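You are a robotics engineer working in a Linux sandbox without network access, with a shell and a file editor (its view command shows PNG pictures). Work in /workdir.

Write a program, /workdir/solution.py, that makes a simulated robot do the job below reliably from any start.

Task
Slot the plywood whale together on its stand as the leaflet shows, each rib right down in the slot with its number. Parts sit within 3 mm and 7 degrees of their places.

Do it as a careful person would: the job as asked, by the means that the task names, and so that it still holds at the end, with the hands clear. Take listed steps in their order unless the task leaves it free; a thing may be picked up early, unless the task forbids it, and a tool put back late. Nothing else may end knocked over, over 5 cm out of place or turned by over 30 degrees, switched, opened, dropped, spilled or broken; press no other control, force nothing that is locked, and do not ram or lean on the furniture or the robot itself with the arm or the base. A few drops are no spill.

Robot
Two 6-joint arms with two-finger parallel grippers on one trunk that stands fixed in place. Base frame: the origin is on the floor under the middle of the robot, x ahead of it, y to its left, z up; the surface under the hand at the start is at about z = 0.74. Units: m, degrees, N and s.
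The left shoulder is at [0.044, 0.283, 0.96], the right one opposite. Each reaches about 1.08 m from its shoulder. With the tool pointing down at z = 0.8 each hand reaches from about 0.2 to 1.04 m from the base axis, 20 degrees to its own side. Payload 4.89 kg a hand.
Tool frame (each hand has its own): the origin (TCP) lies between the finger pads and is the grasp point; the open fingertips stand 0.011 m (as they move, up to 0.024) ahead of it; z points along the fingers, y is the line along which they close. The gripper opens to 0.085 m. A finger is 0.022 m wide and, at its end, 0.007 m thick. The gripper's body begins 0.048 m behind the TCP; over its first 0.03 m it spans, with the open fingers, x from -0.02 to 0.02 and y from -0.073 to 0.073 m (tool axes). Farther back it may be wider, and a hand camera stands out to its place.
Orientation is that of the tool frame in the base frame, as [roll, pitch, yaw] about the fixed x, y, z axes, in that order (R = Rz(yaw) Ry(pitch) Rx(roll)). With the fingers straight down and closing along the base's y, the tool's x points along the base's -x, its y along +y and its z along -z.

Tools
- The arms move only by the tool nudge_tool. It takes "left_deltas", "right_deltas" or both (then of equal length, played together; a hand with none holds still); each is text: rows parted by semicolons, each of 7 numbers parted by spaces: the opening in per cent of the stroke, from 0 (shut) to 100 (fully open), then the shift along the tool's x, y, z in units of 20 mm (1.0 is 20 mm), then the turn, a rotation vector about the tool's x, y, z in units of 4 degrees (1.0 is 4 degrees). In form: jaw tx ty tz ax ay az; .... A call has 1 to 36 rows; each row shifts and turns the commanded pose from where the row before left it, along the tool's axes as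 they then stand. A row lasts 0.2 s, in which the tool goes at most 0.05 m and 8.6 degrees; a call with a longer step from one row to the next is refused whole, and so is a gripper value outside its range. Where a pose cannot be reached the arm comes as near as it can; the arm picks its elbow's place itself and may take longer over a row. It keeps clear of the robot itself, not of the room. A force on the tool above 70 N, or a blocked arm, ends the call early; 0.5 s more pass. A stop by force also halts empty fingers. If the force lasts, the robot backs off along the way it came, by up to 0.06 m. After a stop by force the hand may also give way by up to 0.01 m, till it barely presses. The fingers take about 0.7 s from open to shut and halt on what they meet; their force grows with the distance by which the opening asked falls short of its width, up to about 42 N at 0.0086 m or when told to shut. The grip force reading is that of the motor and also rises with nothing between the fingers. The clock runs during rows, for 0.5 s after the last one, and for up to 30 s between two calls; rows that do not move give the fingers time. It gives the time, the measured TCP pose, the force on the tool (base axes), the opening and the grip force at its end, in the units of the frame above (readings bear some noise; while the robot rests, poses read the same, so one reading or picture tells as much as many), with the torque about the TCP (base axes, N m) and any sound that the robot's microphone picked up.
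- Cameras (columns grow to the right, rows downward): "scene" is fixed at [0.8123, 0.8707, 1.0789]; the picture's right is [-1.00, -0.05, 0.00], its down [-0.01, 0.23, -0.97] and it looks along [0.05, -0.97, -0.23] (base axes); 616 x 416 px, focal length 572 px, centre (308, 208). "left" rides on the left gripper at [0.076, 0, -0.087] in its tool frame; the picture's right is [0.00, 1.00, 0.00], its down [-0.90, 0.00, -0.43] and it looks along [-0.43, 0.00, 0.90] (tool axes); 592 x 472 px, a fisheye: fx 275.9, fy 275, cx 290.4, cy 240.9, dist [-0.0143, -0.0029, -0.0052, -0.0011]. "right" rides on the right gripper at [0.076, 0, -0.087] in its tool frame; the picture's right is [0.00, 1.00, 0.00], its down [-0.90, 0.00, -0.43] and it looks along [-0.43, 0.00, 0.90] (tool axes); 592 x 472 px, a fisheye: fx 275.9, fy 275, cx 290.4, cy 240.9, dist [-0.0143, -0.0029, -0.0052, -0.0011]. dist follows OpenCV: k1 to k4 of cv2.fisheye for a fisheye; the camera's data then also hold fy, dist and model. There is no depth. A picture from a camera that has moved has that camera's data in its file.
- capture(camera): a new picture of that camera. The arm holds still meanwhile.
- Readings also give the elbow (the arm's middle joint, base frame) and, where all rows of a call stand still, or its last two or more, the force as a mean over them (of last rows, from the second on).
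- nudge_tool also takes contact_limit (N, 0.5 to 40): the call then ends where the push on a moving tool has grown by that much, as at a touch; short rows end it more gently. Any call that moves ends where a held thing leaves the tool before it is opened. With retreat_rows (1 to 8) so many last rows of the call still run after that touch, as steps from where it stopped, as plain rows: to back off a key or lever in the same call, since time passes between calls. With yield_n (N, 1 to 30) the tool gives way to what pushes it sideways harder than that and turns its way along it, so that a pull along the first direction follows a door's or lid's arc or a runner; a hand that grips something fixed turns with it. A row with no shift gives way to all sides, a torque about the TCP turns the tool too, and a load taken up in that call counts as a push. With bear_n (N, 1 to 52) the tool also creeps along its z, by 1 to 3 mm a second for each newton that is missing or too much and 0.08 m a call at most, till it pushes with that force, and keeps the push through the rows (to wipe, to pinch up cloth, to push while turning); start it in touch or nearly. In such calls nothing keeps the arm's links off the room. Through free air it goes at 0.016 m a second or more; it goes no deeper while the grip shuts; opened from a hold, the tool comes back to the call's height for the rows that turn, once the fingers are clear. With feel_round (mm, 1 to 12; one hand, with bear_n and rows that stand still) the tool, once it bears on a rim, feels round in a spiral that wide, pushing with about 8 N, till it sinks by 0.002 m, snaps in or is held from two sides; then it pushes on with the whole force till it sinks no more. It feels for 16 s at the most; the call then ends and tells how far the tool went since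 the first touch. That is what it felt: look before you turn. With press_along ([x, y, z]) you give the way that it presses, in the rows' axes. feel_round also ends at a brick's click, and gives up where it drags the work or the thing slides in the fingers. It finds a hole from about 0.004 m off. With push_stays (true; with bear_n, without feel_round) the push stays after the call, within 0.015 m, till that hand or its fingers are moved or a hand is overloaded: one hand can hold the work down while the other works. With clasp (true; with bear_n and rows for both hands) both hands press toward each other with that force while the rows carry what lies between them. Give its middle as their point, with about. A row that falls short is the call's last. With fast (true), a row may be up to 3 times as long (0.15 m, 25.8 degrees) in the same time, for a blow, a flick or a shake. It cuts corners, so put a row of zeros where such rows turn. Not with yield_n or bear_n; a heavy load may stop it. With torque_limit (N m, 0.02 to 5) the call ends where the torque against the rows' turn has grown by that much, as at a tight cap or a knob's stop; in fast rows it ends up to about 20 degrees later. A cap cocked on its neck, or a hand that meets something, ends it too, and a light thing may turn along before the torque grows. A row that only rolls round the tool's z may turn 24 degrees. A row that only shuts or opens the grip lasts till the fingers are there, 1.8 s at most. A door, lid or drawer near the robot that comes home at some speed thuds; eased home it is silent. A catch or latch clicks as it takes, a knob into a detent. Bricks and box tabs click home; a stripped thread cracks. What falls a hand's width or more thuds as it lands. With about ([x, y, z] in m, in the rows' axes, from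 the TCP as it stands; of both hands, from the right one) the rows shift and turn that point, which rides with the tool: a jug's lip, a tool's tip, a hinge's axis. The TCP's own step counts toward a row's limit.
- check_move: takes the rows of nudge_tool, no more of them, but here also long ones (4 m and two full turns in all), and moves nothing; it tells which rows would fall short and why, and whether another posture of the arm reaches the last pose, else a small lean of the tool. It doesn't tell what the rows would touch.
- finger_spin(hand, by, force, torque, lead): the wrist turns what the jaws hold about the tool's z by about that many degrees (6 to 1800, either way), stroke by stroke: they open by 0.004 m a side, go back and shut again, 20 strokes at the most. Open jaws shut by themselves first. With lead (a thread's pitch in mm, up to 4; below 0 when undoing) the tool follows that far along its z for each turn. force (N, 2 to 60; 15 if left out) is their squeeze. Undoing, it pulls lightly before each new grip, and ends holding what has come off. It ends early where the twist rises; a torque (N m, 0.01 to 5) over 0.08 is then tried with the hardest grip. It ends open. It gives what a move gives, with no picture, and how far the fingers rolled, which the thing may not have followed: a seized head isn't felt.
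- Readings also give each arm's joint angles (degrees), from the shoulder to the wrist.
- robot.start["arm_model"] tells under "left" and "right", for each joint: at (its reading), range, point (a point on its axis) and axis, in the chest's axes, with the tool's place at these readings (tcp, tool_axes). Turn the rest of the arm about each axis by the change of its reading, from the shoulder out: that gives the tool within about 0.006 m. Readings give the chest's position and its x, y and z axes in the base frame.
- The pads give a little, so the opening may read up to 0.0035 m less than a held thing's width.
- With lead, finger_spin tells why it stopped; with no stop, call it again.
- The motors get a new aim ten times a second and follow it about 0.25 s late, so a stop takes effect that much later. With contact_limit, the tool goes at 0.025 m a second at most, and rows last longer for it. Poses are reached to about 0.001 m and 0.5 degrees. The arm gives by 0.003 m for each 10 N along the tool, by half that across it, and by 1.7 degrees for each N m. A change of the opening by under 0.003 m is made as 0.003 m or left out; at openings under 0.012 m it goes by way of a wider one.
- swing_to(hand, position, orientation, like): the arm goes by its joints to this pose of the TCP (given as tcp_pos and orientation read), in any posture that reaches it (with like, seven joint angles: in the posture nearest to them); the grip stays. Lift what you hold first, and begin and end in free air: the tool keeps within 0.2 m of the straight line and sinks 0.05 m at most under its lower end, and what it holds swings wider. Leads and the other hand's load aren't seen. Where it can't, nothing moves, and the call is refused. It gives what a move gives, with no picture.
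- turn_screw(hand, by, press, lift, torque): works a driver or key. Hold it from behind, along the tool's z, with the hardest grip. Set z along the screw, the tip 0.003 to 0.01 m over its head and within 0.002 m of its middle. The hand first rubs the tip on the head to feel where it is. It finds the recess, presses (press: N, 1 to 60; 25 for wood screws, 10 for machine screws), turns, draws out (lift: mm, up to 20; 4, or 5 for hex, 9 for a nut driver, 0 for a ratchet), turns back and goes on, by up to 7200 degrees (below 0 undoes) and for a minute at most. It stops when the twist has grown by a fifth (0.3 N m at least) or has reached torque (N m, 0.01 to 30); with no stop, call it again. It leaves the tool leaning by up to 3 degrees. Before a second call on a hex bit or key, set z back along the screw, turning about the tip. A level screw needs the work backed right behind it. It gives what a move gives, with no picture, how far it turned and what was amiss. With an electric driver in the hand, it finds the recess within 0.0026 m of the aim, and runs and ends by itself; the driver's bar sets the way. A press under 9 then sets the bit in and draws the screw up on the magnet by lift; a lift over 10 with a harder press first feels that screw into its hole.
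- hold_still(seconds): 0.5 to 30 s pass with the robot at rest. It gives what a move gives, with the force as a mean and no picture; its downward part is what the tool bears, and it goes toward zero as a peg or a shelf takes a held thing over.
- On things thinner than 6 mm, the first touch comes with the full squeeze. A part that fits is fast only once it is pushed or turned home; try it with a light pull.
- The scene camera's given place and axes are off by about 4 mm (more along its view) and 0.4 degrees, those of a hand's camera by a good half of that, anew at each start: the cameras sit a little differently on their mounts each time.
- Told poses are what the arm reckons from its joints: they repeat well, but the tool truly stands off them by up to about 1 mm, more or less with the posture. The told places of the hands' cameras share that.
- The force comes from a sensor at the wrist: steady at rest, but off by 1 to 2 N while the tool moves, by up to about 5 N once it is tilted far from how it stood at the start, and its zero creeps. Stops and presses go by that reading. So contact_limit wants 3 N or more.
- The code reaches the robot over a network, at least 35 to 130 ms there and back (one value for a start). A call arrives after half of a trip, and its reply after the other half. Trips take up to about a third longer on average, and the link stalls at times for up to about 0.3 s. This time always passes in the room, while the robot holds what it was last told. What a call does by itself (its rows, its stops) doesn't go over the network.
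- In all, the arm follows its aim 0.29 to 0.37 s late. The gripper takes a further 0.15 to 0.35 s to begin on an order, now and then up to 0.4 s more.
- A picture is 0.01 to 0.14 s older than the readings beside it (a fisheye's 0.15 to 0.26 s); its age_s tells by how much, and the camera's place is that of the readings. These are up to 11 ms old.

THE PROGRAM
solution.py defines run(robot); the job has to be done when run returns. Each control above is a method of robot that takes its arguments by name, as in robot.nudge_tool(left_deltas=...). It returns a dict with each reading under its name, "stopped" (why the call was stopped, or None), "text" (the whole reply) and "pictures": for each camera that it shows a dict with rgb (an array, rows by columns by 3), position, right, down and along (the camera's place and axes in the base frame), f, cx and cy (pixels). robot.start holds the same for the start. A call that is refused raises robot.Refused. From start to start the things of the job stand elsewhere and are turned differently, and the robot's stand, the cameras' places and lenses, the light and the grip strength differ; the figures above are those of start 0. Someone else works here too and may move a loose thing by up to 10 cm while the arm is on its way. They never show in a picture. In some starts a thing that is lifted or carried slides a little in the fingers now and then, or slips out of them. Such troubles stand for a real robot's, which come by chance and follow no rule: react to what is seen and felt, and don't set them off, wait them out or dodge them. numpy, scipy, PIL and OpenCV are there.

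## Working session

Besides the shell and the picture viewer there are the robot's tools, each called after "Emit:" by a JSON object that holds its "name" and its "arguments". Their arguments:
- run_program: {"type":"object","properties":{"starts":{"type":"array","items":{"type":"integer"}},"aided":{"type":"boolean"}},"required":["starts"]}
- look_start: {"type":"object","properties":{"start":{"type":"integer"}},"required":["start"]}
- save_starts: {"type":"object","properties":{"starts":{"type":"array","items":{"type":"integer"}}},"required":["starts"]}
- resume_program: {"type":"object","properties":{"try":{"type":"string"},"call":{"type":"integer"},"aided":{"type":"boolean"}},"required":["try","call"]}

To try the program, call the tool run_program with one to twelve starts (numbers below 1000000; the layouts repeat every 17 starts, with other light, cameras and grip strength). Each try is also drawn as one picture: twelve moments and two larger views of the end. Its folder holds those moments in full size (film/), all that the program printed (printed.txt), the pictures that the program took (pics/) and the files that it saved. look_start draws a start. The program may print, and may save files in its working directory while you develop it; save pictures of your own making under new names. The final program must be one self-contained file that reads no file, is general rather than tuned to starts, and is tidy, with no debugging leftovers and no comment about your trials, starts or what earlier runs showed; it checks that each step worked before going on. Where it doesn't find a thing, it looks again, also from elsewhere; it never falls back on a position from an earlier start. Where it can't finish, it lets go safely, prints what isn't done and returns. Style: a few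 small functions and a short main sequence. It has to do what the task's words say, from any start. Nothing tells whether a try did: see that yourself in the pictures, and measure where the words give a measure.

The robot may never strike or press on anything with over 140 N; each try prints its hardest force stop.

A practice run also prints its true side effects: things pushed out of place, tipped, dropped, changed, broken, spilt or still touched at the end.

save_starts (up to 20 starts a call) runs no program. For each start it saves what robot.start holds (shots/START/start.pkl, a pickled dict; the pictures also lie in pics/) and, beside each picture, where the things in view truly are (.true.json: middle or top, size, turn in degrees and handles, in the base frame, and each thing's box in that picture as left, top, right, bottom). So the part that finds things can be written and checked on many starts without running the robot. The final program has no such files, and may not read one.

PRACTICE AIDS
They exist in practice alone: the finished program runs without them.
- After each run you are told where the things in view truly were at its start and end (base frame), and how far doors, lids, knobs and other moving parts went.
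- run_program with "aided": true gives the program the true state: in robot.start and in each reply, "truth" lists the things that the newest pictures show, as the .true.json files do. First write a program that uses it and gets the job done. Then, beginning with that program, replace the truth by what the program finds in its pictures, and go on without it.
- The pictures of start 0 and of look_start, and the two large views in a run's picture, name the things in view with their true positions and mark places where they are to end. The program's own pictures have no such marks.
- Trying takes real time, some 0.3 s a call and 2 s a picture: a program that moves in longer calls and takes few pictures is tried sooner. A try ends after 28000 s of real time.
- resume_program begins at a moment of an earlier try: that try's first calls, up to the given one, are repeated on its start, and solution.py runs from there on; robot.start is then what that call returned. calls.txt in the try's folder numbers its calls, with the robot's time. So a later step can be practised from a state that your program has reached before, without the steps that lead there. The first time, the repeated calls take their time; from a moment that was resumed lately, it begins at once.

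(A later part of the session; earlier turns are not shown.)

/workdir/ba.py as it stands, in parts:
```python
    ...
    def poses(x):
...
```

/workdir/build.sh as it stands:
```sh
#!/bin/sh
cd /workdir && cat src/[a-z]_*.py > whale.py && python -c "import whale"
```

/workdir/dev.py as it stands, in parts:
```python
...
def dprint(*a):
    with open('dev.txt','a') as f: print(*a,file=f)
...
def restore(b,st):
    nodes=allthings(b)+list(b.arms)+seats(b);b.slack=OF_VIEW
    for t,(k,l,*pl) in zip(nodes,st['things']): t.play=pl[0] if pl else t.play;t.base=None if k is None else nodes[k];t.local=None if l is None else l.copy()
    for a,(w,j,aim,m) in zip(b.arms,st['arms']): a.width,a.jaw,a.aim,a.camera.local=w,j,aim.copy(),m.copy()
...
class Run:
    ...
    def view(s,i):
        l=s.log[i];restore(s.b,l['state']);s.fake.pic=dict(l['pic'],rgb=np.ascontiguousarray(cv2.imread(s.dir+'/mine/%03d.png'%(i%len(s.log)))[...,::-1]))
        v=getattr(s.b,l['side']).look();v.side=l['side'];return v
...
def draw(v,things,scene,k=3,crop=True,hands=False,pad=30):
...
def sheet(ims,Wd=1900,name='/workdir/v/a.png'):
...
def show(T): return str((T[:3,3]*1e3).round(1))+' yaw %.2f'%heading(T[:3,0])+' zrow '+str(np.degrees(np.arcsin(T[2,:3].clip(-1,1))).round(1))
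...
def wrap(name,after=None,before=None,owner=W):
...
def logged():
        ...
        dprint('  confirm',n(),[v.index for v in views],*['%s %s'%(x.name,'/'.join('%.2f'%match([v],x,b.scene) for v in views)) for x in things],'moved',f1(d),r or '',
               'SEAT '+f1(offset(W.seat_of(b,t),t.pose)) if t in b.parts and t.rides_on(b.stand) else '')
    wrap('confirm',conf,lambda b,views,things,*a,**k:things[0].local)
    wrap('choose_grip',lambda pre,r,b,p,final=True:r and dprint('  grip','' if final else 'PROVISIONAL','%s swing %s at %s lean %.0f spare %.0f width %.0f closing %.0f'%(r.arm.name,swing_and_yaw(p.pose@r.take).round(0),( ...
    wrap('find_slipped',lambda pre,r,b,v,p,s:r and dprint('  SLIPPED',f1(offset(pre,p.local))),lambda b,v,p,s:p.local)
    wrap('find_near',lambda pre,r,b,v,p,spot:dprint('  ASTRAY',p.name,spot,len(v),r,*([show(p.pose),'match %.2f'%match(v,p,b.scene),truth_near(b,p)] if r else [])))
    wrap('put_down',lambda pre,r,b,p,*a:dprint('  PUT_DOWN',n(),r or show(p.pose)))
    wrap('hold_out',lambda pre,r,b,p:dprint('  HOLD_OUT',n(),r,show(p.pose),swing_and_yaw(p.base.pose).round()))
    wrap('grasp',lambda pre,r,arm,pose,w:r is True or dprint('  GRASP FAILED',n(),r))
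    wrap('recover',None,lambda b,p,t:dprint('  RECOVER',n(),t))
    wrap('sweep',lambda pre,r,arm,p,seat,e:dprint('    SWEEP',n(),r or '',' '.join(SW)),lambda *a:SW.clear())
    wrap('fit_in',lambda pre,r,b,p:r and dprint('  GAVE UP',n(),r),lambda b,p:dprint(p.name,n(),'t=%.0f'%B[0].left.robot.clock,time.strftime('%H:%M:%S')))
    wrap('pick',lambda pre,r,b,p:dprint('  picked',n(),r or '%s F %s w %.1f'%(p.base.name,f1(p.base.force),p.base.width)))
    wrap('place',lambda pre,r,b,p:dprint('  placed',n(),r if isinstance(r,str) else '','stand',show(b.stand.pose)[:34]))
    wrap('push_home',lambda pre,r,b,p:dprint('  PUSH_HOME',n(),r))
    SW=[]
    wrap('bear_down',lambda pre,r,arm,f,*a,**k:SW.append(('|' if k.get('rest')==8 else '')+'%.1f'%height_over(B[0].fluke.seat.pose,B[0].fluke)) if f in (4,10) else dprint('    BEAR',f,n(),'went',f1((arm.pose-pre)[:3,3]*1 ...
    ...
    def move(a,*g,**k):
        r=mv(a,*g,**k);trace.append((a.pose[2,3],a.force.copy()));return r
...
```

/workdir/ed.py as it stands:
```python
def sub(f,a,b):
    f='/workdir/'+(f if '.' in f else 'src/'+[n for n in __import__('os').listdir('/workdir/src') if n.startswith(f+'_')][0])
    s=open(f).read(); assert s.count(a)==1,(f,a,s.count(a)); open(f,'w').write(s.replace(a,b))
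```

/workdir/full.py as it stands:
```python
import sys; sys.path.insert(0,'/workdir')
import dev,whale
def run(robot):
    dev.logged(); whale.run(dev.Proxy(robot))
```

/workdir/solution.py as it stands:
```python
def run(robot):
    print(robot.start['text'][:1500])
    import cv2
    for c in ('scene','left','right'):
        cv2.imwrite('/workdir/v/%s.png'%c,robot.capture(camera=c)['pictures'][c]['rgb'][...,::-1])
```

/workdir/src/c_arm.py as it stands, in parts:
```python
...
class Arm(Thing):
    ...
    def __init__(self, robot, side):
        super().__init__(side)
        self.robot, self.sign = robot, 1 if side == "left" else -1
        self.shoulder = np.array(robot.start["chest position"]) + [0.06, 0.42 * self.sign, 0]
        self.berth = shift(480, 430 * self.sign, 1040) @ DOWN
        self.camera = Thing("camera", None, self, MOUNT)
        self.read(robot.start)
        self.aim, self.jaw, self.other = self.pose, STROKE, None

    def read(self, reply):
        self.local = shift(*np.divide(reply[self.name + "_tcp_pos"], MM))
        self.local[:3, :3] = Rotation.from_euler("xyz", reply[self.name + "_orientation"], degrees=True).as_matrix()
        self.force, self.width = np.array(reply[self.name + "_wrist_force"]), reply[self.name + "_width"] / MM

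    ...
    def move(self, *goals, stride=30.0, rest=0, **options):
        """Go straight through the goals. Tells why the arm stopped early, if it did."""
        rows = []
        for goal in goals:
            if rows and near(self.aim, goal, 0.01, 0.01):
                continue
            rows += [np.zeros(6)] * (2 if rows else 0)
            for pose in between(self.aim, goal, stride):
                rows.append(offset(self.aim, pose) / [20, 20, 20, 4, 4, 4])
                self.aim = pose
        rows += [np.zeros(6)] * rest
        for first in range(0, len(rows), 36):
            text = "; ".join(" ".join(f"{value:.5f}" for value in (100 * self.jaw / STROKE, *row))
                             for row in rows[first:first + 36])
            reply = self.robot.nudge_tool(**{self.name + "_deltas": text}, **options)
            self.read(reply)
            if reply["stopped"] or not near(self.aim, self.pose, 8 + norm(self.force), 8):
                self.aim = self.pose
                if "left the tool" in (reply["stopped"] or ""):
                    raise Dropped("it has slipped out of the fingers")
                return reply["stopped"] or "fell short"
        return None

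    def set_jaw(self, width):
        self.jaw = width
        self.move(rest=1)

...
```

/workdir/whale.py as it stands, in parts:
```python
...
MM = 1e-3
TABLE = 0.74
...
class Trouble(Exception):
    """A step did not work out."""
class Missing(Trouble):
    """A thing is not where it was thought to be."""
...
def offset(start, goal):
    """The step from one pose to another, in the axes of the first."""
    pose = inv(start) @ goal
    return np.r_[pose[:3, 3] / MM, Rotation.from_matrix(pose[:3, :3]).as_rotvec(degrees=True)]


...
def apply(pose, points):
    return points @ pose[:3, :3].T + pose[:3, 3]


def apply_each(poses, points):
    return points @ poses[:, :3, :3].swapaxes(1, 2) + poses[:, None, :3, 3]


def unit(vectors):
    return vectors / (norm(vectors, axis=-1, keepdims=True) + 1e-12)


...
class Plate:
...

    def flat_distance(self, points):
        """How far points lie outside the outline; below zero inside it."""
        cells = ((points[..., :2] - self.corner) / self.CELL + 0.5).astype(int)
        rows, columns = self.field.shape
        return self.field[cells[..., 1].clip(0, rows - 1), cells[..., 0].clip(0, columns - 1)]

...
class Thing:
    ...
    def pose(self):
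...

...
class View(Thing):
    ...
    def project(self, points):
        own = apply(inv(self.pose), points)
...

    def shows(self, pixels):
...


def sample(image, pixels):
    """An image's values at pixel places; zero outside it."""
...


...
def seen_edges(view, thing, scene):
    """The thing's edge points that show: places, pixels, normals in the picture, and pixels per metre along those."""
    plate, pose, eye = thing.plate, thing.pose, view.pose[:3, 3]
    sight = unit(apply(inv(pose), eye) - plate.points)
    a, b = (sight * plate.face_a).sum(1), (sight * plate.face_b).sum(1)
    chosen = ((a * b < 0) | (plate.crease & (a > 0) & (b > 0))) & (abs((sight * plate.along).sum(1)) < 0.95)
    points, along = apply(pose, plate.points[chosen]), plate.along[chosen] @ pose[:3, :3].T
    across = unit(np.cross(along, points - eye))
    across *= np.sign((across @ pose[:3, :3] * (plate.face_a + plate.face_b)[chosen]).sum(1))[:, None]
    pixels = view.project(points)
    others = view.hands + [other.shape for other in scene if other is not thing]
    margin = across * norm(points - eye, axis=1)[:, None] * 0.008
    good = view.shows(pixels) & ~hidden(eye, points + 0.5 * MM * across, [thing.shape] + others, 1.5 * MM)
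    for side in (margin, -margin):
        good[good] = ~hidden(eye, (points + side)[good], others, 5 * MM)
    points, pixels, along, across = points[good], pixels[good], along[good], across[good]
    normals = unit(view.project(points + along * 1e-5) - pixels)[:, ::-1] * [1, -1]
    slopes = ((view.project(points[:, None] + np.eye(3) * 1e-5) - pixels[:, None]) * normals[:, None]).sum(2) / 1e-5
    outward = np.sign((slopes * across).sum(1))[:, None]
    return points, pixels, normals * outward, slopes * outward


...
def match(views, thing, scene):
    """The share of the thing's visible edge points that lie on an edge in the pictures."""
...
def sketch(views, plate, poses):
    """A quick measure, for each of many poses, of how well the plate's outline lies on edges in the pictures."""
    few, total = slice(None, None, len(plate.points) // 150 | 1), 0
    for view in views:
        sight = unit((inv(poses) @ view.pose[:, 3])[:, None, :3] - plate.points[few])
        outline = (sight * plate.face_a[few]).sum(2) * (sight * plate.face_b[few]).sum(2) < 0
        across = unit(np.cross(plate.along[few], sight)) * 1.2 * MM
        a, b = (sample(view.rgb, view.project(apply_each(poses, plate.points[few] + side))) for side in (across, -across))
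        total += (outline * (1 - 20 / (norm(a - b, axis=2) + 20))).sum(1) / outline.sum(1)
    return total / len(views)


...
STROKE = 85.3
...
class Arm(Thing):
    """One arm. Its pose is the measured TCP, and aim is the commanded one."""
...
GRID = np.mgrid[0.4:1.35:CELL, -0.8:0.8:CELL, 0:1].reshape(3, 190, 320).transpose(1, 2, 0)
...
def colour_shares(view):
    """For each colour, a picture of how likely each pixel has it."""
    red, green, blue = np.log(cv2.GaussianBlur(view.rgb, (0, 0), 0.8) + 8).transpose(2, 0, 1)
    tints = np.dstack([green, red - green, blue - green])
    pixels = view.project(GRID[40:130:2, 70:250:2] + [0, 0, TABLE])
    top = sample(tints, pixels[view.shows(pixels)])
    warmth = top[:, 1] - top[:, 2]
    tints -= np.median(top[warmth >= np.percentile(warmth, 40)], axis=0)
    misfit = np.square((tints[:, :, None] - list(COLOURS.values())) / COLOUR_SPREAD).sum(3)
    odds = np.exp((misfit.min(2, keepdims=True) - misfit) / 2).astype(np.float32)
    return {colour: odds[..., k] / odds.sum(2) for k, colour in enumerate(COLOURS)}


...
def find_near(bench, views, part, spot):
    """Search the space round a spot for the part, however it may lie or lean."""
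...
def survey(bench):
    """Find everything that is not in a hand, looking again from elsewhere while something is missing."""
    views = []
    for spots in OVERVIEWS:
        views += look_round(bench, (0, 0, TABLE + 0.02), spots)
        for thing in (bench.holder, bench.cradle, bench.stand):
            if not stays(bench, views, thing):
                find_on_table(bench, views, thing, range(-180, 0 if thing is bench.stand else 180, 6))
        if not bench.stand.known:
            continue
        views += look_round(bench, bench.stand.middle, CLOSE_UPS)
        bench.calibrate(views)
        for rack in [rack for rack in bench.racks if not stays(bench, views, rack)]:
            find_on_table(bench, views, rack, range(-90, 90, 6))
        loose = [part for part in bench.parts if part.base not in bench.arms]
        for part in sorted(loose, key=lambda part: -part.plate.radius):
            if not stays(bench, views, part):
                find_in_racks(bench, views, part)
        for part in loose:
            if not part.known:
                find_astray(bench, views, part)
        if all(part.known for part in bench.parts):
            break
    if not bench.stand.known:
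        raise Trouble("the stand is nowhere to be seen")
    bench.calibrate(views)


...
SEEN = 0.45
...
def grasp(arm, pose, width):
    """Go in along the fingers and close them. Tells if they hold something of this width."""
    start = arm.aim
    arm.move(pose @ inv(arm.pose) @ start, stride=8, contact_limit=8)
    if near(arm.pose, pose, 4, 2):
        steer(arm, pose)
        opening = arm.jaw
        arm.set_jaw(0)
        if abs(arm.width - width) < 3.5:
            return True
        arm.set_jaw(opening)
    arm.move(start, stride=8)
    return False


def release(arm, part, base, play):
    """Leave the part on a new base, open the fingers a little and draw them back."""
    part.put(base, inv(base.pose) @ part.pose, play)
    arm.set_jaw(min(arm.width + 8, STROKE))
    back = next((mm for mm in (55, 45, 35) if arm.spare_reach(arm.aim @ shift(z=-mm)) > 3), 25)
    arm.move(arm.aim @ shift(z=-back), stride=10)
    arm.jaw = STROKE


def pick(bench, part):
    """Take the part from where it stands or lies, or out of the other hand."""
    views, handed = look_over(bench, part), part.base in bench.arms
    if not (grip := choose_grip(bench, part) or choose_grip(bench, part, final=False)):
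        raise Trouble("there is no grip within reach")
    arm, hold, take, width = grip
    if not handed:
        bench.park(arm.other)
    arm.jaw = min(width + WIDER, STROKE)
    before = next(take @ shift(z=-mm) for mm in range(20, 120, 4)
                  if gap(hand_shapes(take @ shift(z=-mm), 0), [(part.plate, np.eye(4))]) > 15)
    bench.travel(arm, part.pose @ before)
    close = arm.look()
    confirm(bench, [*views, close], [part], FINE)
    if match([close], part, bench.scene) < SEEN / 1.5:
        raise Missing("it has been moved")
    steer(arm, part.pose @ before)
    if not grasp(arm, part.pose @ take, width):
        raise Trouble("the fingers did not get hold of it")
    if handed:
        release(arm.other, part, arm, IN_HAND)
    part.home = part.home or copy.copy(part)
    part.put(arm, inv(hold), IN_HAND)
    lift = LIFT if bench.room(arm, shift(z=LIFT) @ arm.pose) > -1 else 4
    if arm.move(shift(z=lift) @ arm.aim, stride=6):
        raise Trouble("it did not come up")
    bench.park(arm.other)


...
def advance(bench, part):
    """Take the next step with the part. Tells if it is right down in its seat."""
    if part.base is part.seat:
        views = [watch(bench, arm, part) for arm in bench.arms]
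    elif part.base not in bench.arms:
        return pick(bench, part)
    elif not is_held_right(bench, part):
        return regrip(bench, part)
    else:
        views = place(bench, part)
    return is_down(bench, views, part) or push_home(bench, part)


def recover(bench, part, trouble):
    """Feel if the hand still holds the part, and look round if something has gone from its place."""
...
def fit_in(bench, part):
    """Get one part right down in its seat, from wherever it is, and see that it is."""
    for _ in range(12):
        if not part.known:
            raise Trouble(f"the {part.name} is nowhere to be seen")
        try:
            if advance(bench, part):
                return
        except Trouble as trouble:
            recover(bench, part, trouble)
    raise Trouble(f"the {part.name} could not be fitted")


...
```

```bash
cd /workdir && grep -B5 -A1 "it has been moved" runs/042_start111/dev.txt | head -8 | cut -c1-160; cat > t11.py <<'E'
from dev import *
R=Run('042_start111');b=R.b;i=min(i for i,l in enumerate(R.log) if l['call']>=178)
ims=[]
for k in (i-1,i):
    v=R.view(k);p=b.posts[1];ims.append(draw(v,[p],b.scene,k=4,pad=70));print(len(seen_edges(v,p,b.scene)[0]),match([v],p,b.scene))
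R=Run('042_start110');b=R.b;i=max(i for i,l in enumerate(R.log) if l['call']<=660)
for k in (i-1,i):
    v=R.view(k);p=b.ribs[9];ims.append(draw(v,[p],b.scene,k=6,pad=70));print(match([v],p,b.scene),show(p.pose))
sheet(ims,Wd=1500)
R=Run('042_start112')
for k in list(range(0,12))+list(range(len(R.log)-14,len(R.log))):
    v=R.view(k);px=v.project(GRID[40:130:2,70:250:2]+[0,0,TABLE]);top=sample(v.rgb,px[v.shows(px)]) if v.shows(px).any() else None
    if top is None: print(k,'none');continue
    l=np.log(top+8);w=l[:,0]-l[:,2];print(k,v.side[0],len(top),np.median(top[w>=np.percentile(w,40)],0).round(),end=' | ')
E
python t11.py
```

```text
  ASTRAY post 2 [0.69 0.35 0.78] 6 True [691.3 360.8 766.3] yaw -97.61 zrow [-57.2  32.8  -0.3] match 0.71 vs truth [-0.  1.  0.]
survey #174  ['0.8 -1.9 2.2 -0.1 0.2 0.2', '2.1 1.6 -0.7 -0.1 -0.1 -0.2'] missing []
  confirm #176 [63] post 2 0.76 moved 0.0 0.3 0.4 0.4 -0.3 -0.1  
  grip  left swing [56. -9. 82.] at [ 1. 66. -0.] lean 0 spare 259 width 6 closing 90
  confirm #178 [63, 64] post 2 0.76/0.00 moved -0.0 0.0 0.0 0.0 -0.0 0.0  
  picked #178 TROUBLE it has been moved
  RECOVER #178 it has been moved
survey #204  ['0.6 -1.8 2.5 -0.1 0.2 0.1', '2.1 1.4 -0.4 -0.1 -0.1 -0.1'] missing []
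184 0.7582983
0 0.0
0.68313044 [680.1 444.  745.1] yaw 85.72 zrow [ -5.5  -6.7 -81.3]
0.2695511 [679.  443.8 746. ] yaw 84.97 zrow [ -3.6  -8.2 -81. ]
0 l 3497 [187. 141.  92.] | 1 l 2157 [190. 141.  96.] | 2 l 3379 [214. 163. 110.] | 3 r 3527 [138. 108.  69.] | 4 r 2202 [150. 116.  74.] | 5 r 3345 [145. 114.  74.] | 6 r 2844 [143. 111.  72.] | 7 r 3257 [141. 110.  72.] | 8 r 2849 [141. 109.  70.] | 9 l 2517 [227. 172. 114.] | 10 l 3243 [198. 149.  99.] | 11 l 3179 [191. 143.  94.] | 152 r 1736 [139. 107.  69.] | 153 r 434 [148. 114.  74.] | 154 r 2925 [138. 106.  68.] | 155 r 3944 [139. 109.  71.] | 156 r 2787 [166. 130.  84.] | 157 l 2408 [215. 162. 107.] | 158 l 3720 [189. 141.  93.] | 159 l 3313 [183. 137.  90.] | 160 none
161 r 673 [155. 121.  77.] | 162 r 3525 [133. 105.  70.] | 163 r 4050 [144. 114.  76.] | 164 r 687 [147. 115.  73.] | 165 r 82 [169. 132.  84.] | 
```

View /workdir/v/a.png

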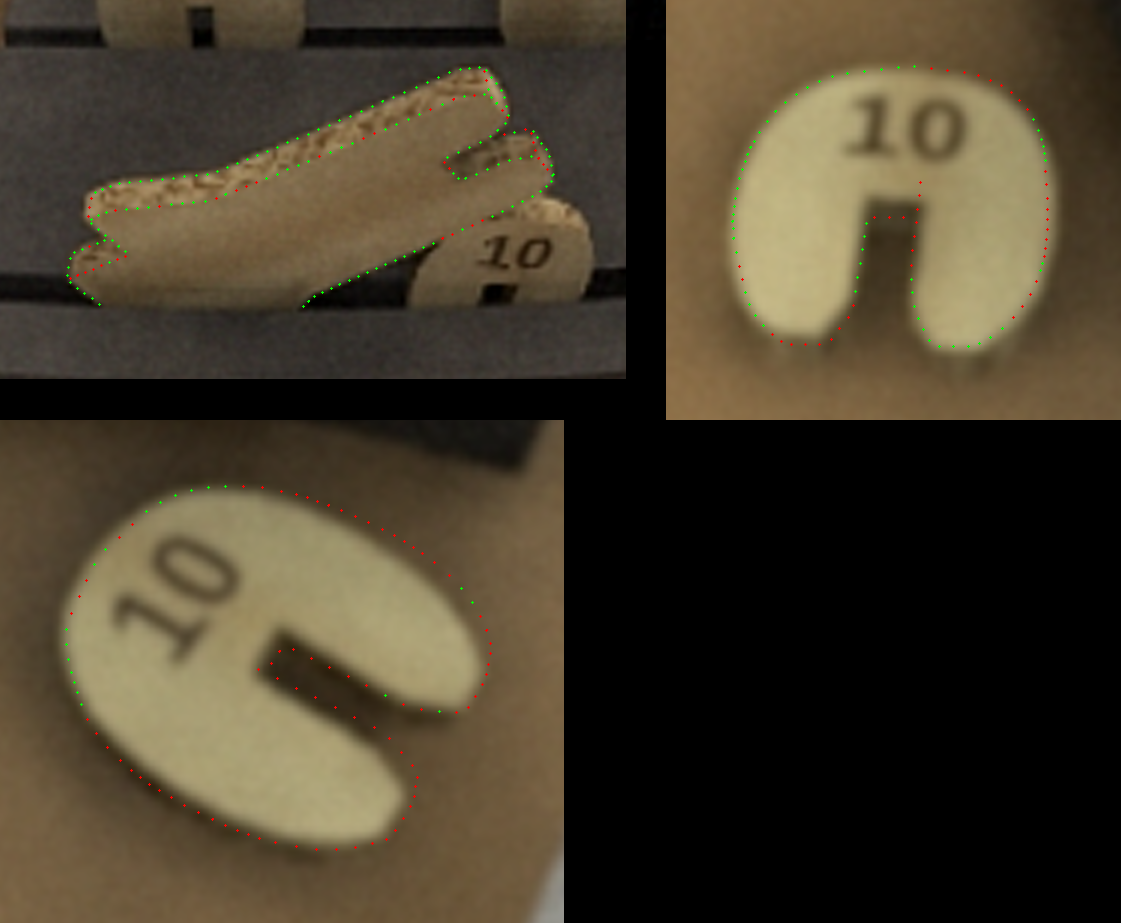

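```bash
cd /workdir && cat > e4.py <<'E'
from ed import sub
sub('a','''    def flat_distance(self, points):''','''    def showing(self, sight, up, rows=slice(None)):
        """Which edge points stand out, seen along these lines: the silhouette, creases, and a face that is turned up."""
        a, b = (sight * self.face_a[rows]).sum(-1), (sight * self.face_b[rows]).sum(-1)
        marked = self.crease[rows] | (up[..., 2:] * self.face_a[rows, 2] > 0.8)
        return (a * b < 0) | (marked & (a > 0) & (b > 0))

    def flat_distance(self, points):''')
sub('b','''    a, b = (sight * plate.face_a).sum(1), (sight * plate.face_b).sum(1)
    chosen = ((a * b < 0) | (plate.crease & (a > 0) & (b > 0))) & (abs''','''    chosen = plate.showing(sight, pose[2, :3]) & (abs''')
sub('b','''        outline = (sight * plate.face_a[few]).sum(2) * (sight * plate.face_b[few]).sum(2) < 0
        across = unit(np.cross(plate.along[few], sight)) * 1.2 * MM
        a, b = (sample(view.rgb, view.project(apply_each(poses, plate.points[few] + side))) for side in (across, -across))
''','''        outline = plate.showing(sight, poses[:, 2, :3], few)
        across = unit(np.cross(plate.along[few], sight)) * 1.2 * MM
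        a, b = (sample(view.rgb, view.project(apply_each(poses, plate.points[few] + way * across))) for way in (1, -1))
''')
sub('e','''    top = sample(tints, pixels[view.shows(pixels)])
''','''    top = np.r_[sample(tints, pixels[view.shows(pixels)]), tints[60:300:30, 150:450:30].reshape(-1, 3)]
''')
sub('c','''self.aim, self.jaw, self.other = self.pose, STROKE, None''','''self.aim, self.jaw, self.holds, self.other = self.pose, STROKE, False, None''')
sub('c','''if "left the tool" in (reply["stopped"] or ""):''','''if self.holds and "left the tool" in (reply["stopped"] or ""):''')
sub('g','''        if abs(arm.width - width) < 3.5:
            return True
        arm.set_jaw(opening)
    arm.move(start, stride=8)
''','''        arm.holds = abs(arm.width - width) < 3.5
        if arm.holds:
            return True
        arm.set_jaw(opening)
    arm.move(start, stride=8)
''')
sub('g','''    arm.set_jaw(min(arm.width + 8, STROKE))
    back''','''    arm.holds = False
    arm.set_jaw(min(arm.width + 8, STROKE))
    back''')
sub('g','''    if match([close], part, bench.scene) < SEEN / 1.5:''','''    if len(seen_edges(close, part, bench.scene)[0]) > 40 and match([close], part, bench.scene) < SEEN / 1.5:''')
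sub('g','''    for _ in range(12):
        if not part.known:
            raise Trouble(f"the {part.name} is nowhere to be seen")
        try:
            if advance(bench, part):
                return
        except Trouble as trouble:
            recover(bench, part, trouble)
''','''    for _ in range(12):
        try:
            if advance(bench, part):
                return
        except Trouble as trouble:
            with contextlib.suppress(Trouble):
                recover(bench, part, trouble)
''')
sub('g','''    if part.base is part.seat:
        views = [watch''','''    if not part.known:
        raise Missing("it is nowhere to be seen")
    if part.base is part.seat:
        views = [watch''')
E
python e4.py && ./build.sh && cat > t3.py <<'E'
"""offline test of find_near on recorded close-ups"""
from dev import *
CASES=[('042_start110','rib 10',(.68,.44,.75),(.679,.4445,.743),650),('042_start110','rib 2',(.78,-.1,.75),(.789,-.123,.755),340),('042_start110','rib 5',(1.1,.09,.74),(1.107,.082,.743),500),
 ('042_start113','rib 9',(.81,-.1,.76),(.809,-.098,.757),357),('042_start113','spout',(.62,.23,.74),None,508),('038_start102','rib 7',(.82,-.4,.76),(.81,-.393,.7635),315),('038_start108','fluke',(1.,-.23,.8),None,510)]
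ims=[]
for n,name,spot,true,call in CASES:
    R=Run(n);b=R.b;spot=np.array(spot)
    c=[i for i,l in enumerate(R.log) if l['call']<=call+25 and l['call']>call-70]
    V=[R.view(i) for i in c];V=sorted(V,key=lambda v:norm(apply(inv(v.pose),spot)-unit(apply(inv(v.pose),spot))*0-np.array([0,-.05,.24])))[:6]
    restore(b,R.log[max(v for v in c if R.log[v]['call']<=call)]['state']);p=[q for q in b.parts if q.name==name][0]
    for q in b.parts:
        if q is p or q.base is None and q.known and norm(q.middle-spot)<.04: q.base=q.local=None
    t=time.time();ok=find_near(b,V,p,spot)
    print(n,name,ok,'%.0fs'%(time.time()-t),*([show(p.pose),'%.2f'%match(V,p,b.scene),(p.middle-true)*1e3 if true else ''] if ok else []))
    if ok: ims+=[draw(v,[p],b.scene,k=2,pad=20) for v in V[:3]]
sheet(ims,Wd=1300)
E
python t3.py
```

```text
042_start110 rib 10 True 3s [679.4 443.4 742.9] yaw 83.50 zrow [  1.1   1.3 -88.3] 0.88 [ 0.38 -1.08 -0.09]
042_start110 rib 2 True 4s [ 788.9 -123.1  755.8] yaw -14.66 zrow [ -0.2 -16.2  73.8] 0.90 [-0.06 -0.06  0.75]
042_start110 rib 5 True 5s [1106.4   82.2  743.7] yaw -96.37 zrow [ -0.1  -0.8 -89.2] 0.81 [-0.64  0.2   0.7 ]
042_start113 rib 9 True 4s [809.5 -98.8 757.6] yaw -102.59 zrow [-44.4 -15.9  41.3] 0.88 [ 0.49 -0.76  0.64]
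042_start113 spout True 4s [649.3 238.3 743.8] yaw -89.37 zrow [  0.1  -0.3 -89.7] 0.91 
038_start102 rib 7 True 4s [ 810.3 -393.9  763.9] yaw 86.86 zrow [ -0.9   0.3 -89. ] 0.70 [ 0.3  -0.89  0.35]
038_start108 fluke True 5s [ 986.  -232.5  804.7] yaw 13.94 zrow [ 36.6 -53.4  -0.3] 0.74 
```

```bash
cd /workdir && python - <<'E'
from ed import sub
sub('g','''    for _ in range(12):
        try:
''','''    for _ in range(12):
        lost = not part.known
        try:
''')
sub('g','''                recover(bench, part, trouble)
''','''                recover(bench, part, trouble)
        if lost and not part.known:
            break
''')
E
./build.sh && cp whale.py solution.py
```

```text
(no output)
```

Emit:
{"name": "run_program", "arguments": {"starts": [130]}}

```text
start 130: the program ran to its end; ended at 1484 s after 680 calls; force stops 0; side effects: none; picture: runs/044_start130/film.png
truly, at the start (base frame, m): whale stand middle [0.76, 0.037, 0.752], turned -73.0 degrees; forked post middle [0.699, 0.37, 0.788], turned 5.0 degrees; forked post middle [0.681, -0.204, 0.788], turned -1.0 degrees; whale spine middle [0.939, 0.107, 0.798], turned -90.0 degrees; whale rib middle [0.851, 0.361, 0.793], turned 5.0 degrees; whale rib middle [0.829, -0.295, 0.791], turned -1.0 degrees; whale rib middle [0.756, -0.195, 0.788], turned -1.0 degrees; whale rib middle [0.785, 0.254, 0.785], turned 5.0 degrees; whale rib middle [0.831, -0.187, 0.782], turned -1.0 degrees; whale rib middle [0.86, 0.253, 0.778], turned 5.0 degrees; whale rib middle [0.754, -0.3, 0.775], turned -1.0 degrees; whale rib middle [0.776, 0.359, 0.771], turned 5.0 degrees; whale rib middle [0.679, -0.294, 0.768], turned -1.0 degrees; whale rib middle [0.706, 0.297, 0.764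], turned 5.0 degrees; water spout middle [0.712, 0.231, 0.779], turned 5.0 degrees; tail fluke middle [1.045, -0.169, 0.757], turned 23.0 degrees
truly, at the end (base frame, m): whale stand middle [0.76, 0.037, 0.752], turned -73.0 degrees; forked post middle [0.733, 0.124, 0.792], turned -73.0 degrees; forked post middle [0.787, -0.05, 0.792], turned -73.0 degrees; whale spine middle [0.765, 0.021, 0.849], turned -73.0 degrees; whale rib middle [0.73, 0.136, 0.839], turned -73.0 degrees; whale rib middle [0.737, 0.111, 0.838], turned 107.0 degrees; whale rib middle [0.744, 0.086, 0.835], turned -73.0 degrees; whale rib middle [0.752, 0.061, 0.832], turned -73.0 degrees; whale rib middle [0.76, 0.036, 0.829], turned -71.0 degrees; whale rib middle [0.768, 0.012, 0.828], turned -72.0 degrees; whale rib middle [0.775, -0.013, 0.828], turned -75.0 degrees; whale rib middle [0.783, -0.038, 0.831], turned -75.0 degrees; whale rib middle [0.79, -0.063, 0.835], turned -73.0 degrees; whale rib middle [0.798, -0.088, 0.842], turned 108.0 degrees; water spout middle [0.721, 0.163, 0.886], turned 106.0 degrees; tail fluke middle [0.817, -0.149, 0.893], turned -73.0 degrees
post 2: it has slipped out of the fingers
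post 2: the fingers did not get hold of it
post 2: the post 2 is not where it was
post 2: the post 2 is not where it was
fluke: the fingers did not get hold of it
fluke: the fluke is not where it was
The whale is slotted together.
```

View /workdir/runs/044_start130/film.png

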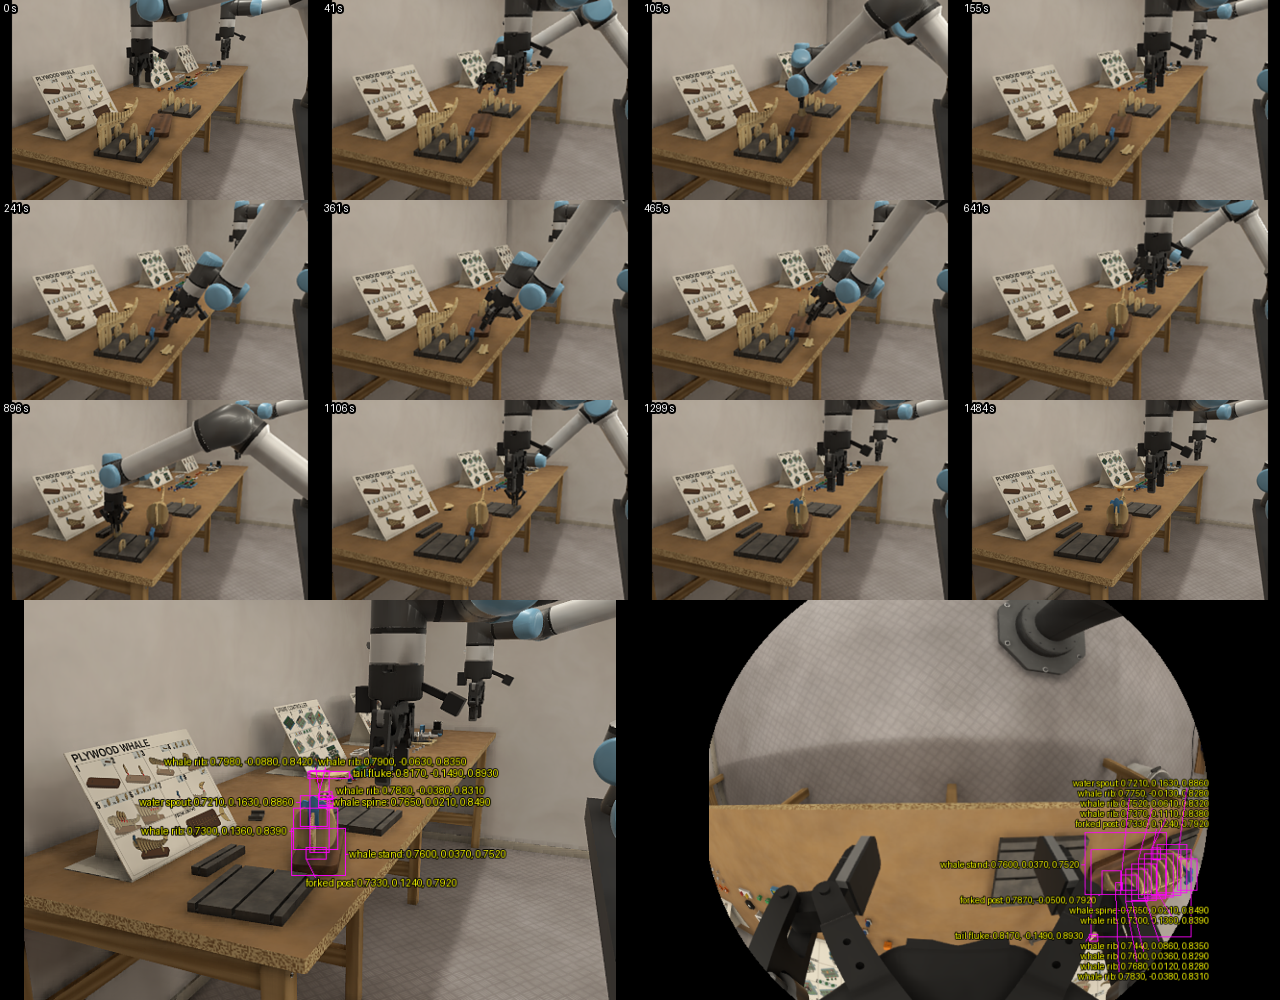

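```bash
cd /workdir && ls runs/044_start130/pics | wc -l; ls runs/044_start130/pics | tail -4; awk '{printf "%s:%s ", $1, substr($4,1,3)}' runs/044_start130/calls.txt | cut -d' ' -f560-680
```

```text
440
732_right.json
732_right.png
734_right.json
734_right.png
560:cap 561:nud 562:cap 563:cap 564:nud 565:nud 566:nud 567:nud 568:nud 569:nud 570:nud 571:nud 572:nud 573:nud 574:nud 575:nud 576:nud 577:cap 578:cap 579:nud 580:nud 581:cap 582:nud 583:cap 584:nud 585:nud 586:nud 587:nud 588:nud 589:nud 590:cap 591:nud 592:cap 593:nud 594:cap 595:nud 596:cap 597:nud 598:nud 599:cap 600:nud 601:cap 602:nud 603:cap 604:nud 605:cap 606:nud 607:cap 608:nud 609:cap 610:nud 611:nud 612:cap 613:nud 614:cap 615:nud 616:cap 617:nud 618:cap 619:nud 620:cap 621:nud 622:nud 623:nud 624:nud 625:nud 626:nud 627:nud 628:nud 629:nud 630:nud 631:nud 632:cap 633:nud 634:cap 635:nud 636:nud 637:nud 638:nud 639:nud 640:nud 641:cap 642:cap 643:nud 644:cap 645:cap 646:nud 647:nud 648:nud 649:nud 650:nud 651:nud 652:nud 653:nud 654:nud 655:nud 656:nud 657:nud 658:nud 659:nud 660:nud 661:nud 662:nud 663:nud 664:nud 665:nud 666:nud 667:nud 668:cap 669:cap 670:nud 671:nud 672:cap 673:nud 674:cap 675:nud 676:nud 677:cap 678:nud 679:cap 680:nud
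```

```bash
cd /workdir && python - <<'E'
s=open('dev.py').read()
s=s.replace("""wrap('grasp',lambda pre,r,arm,pose,w:r is True or dprint('  GRASP FAILED',n(),r))""",
"""GW=[];sj=W.Arm.set_jaw
    def set_jaw(a,w): p=a.pose.copy();f=a.force.copy();sj(a,w);GW.append((w,a.width,p,f))
    W.Arm.set_jaw=set_jaw
    wrap('grasp',lambda pre,r,arm,pose,w:(r==True and w<10) or dprint('  GRASP','ok' if r==True else 'FAILED',n(),'want %.1f'%w,*(['got %.1f'%GW[0][1],'off',f1(offset(pose,GW[0][2])),'F',f1(GW[0][3])] if GW else ['not reached'])),lambda *a:GW.clear())""")
open('dev.py','w').write(s)
E
cp full.py solution.py
```

```text
(no output)
```

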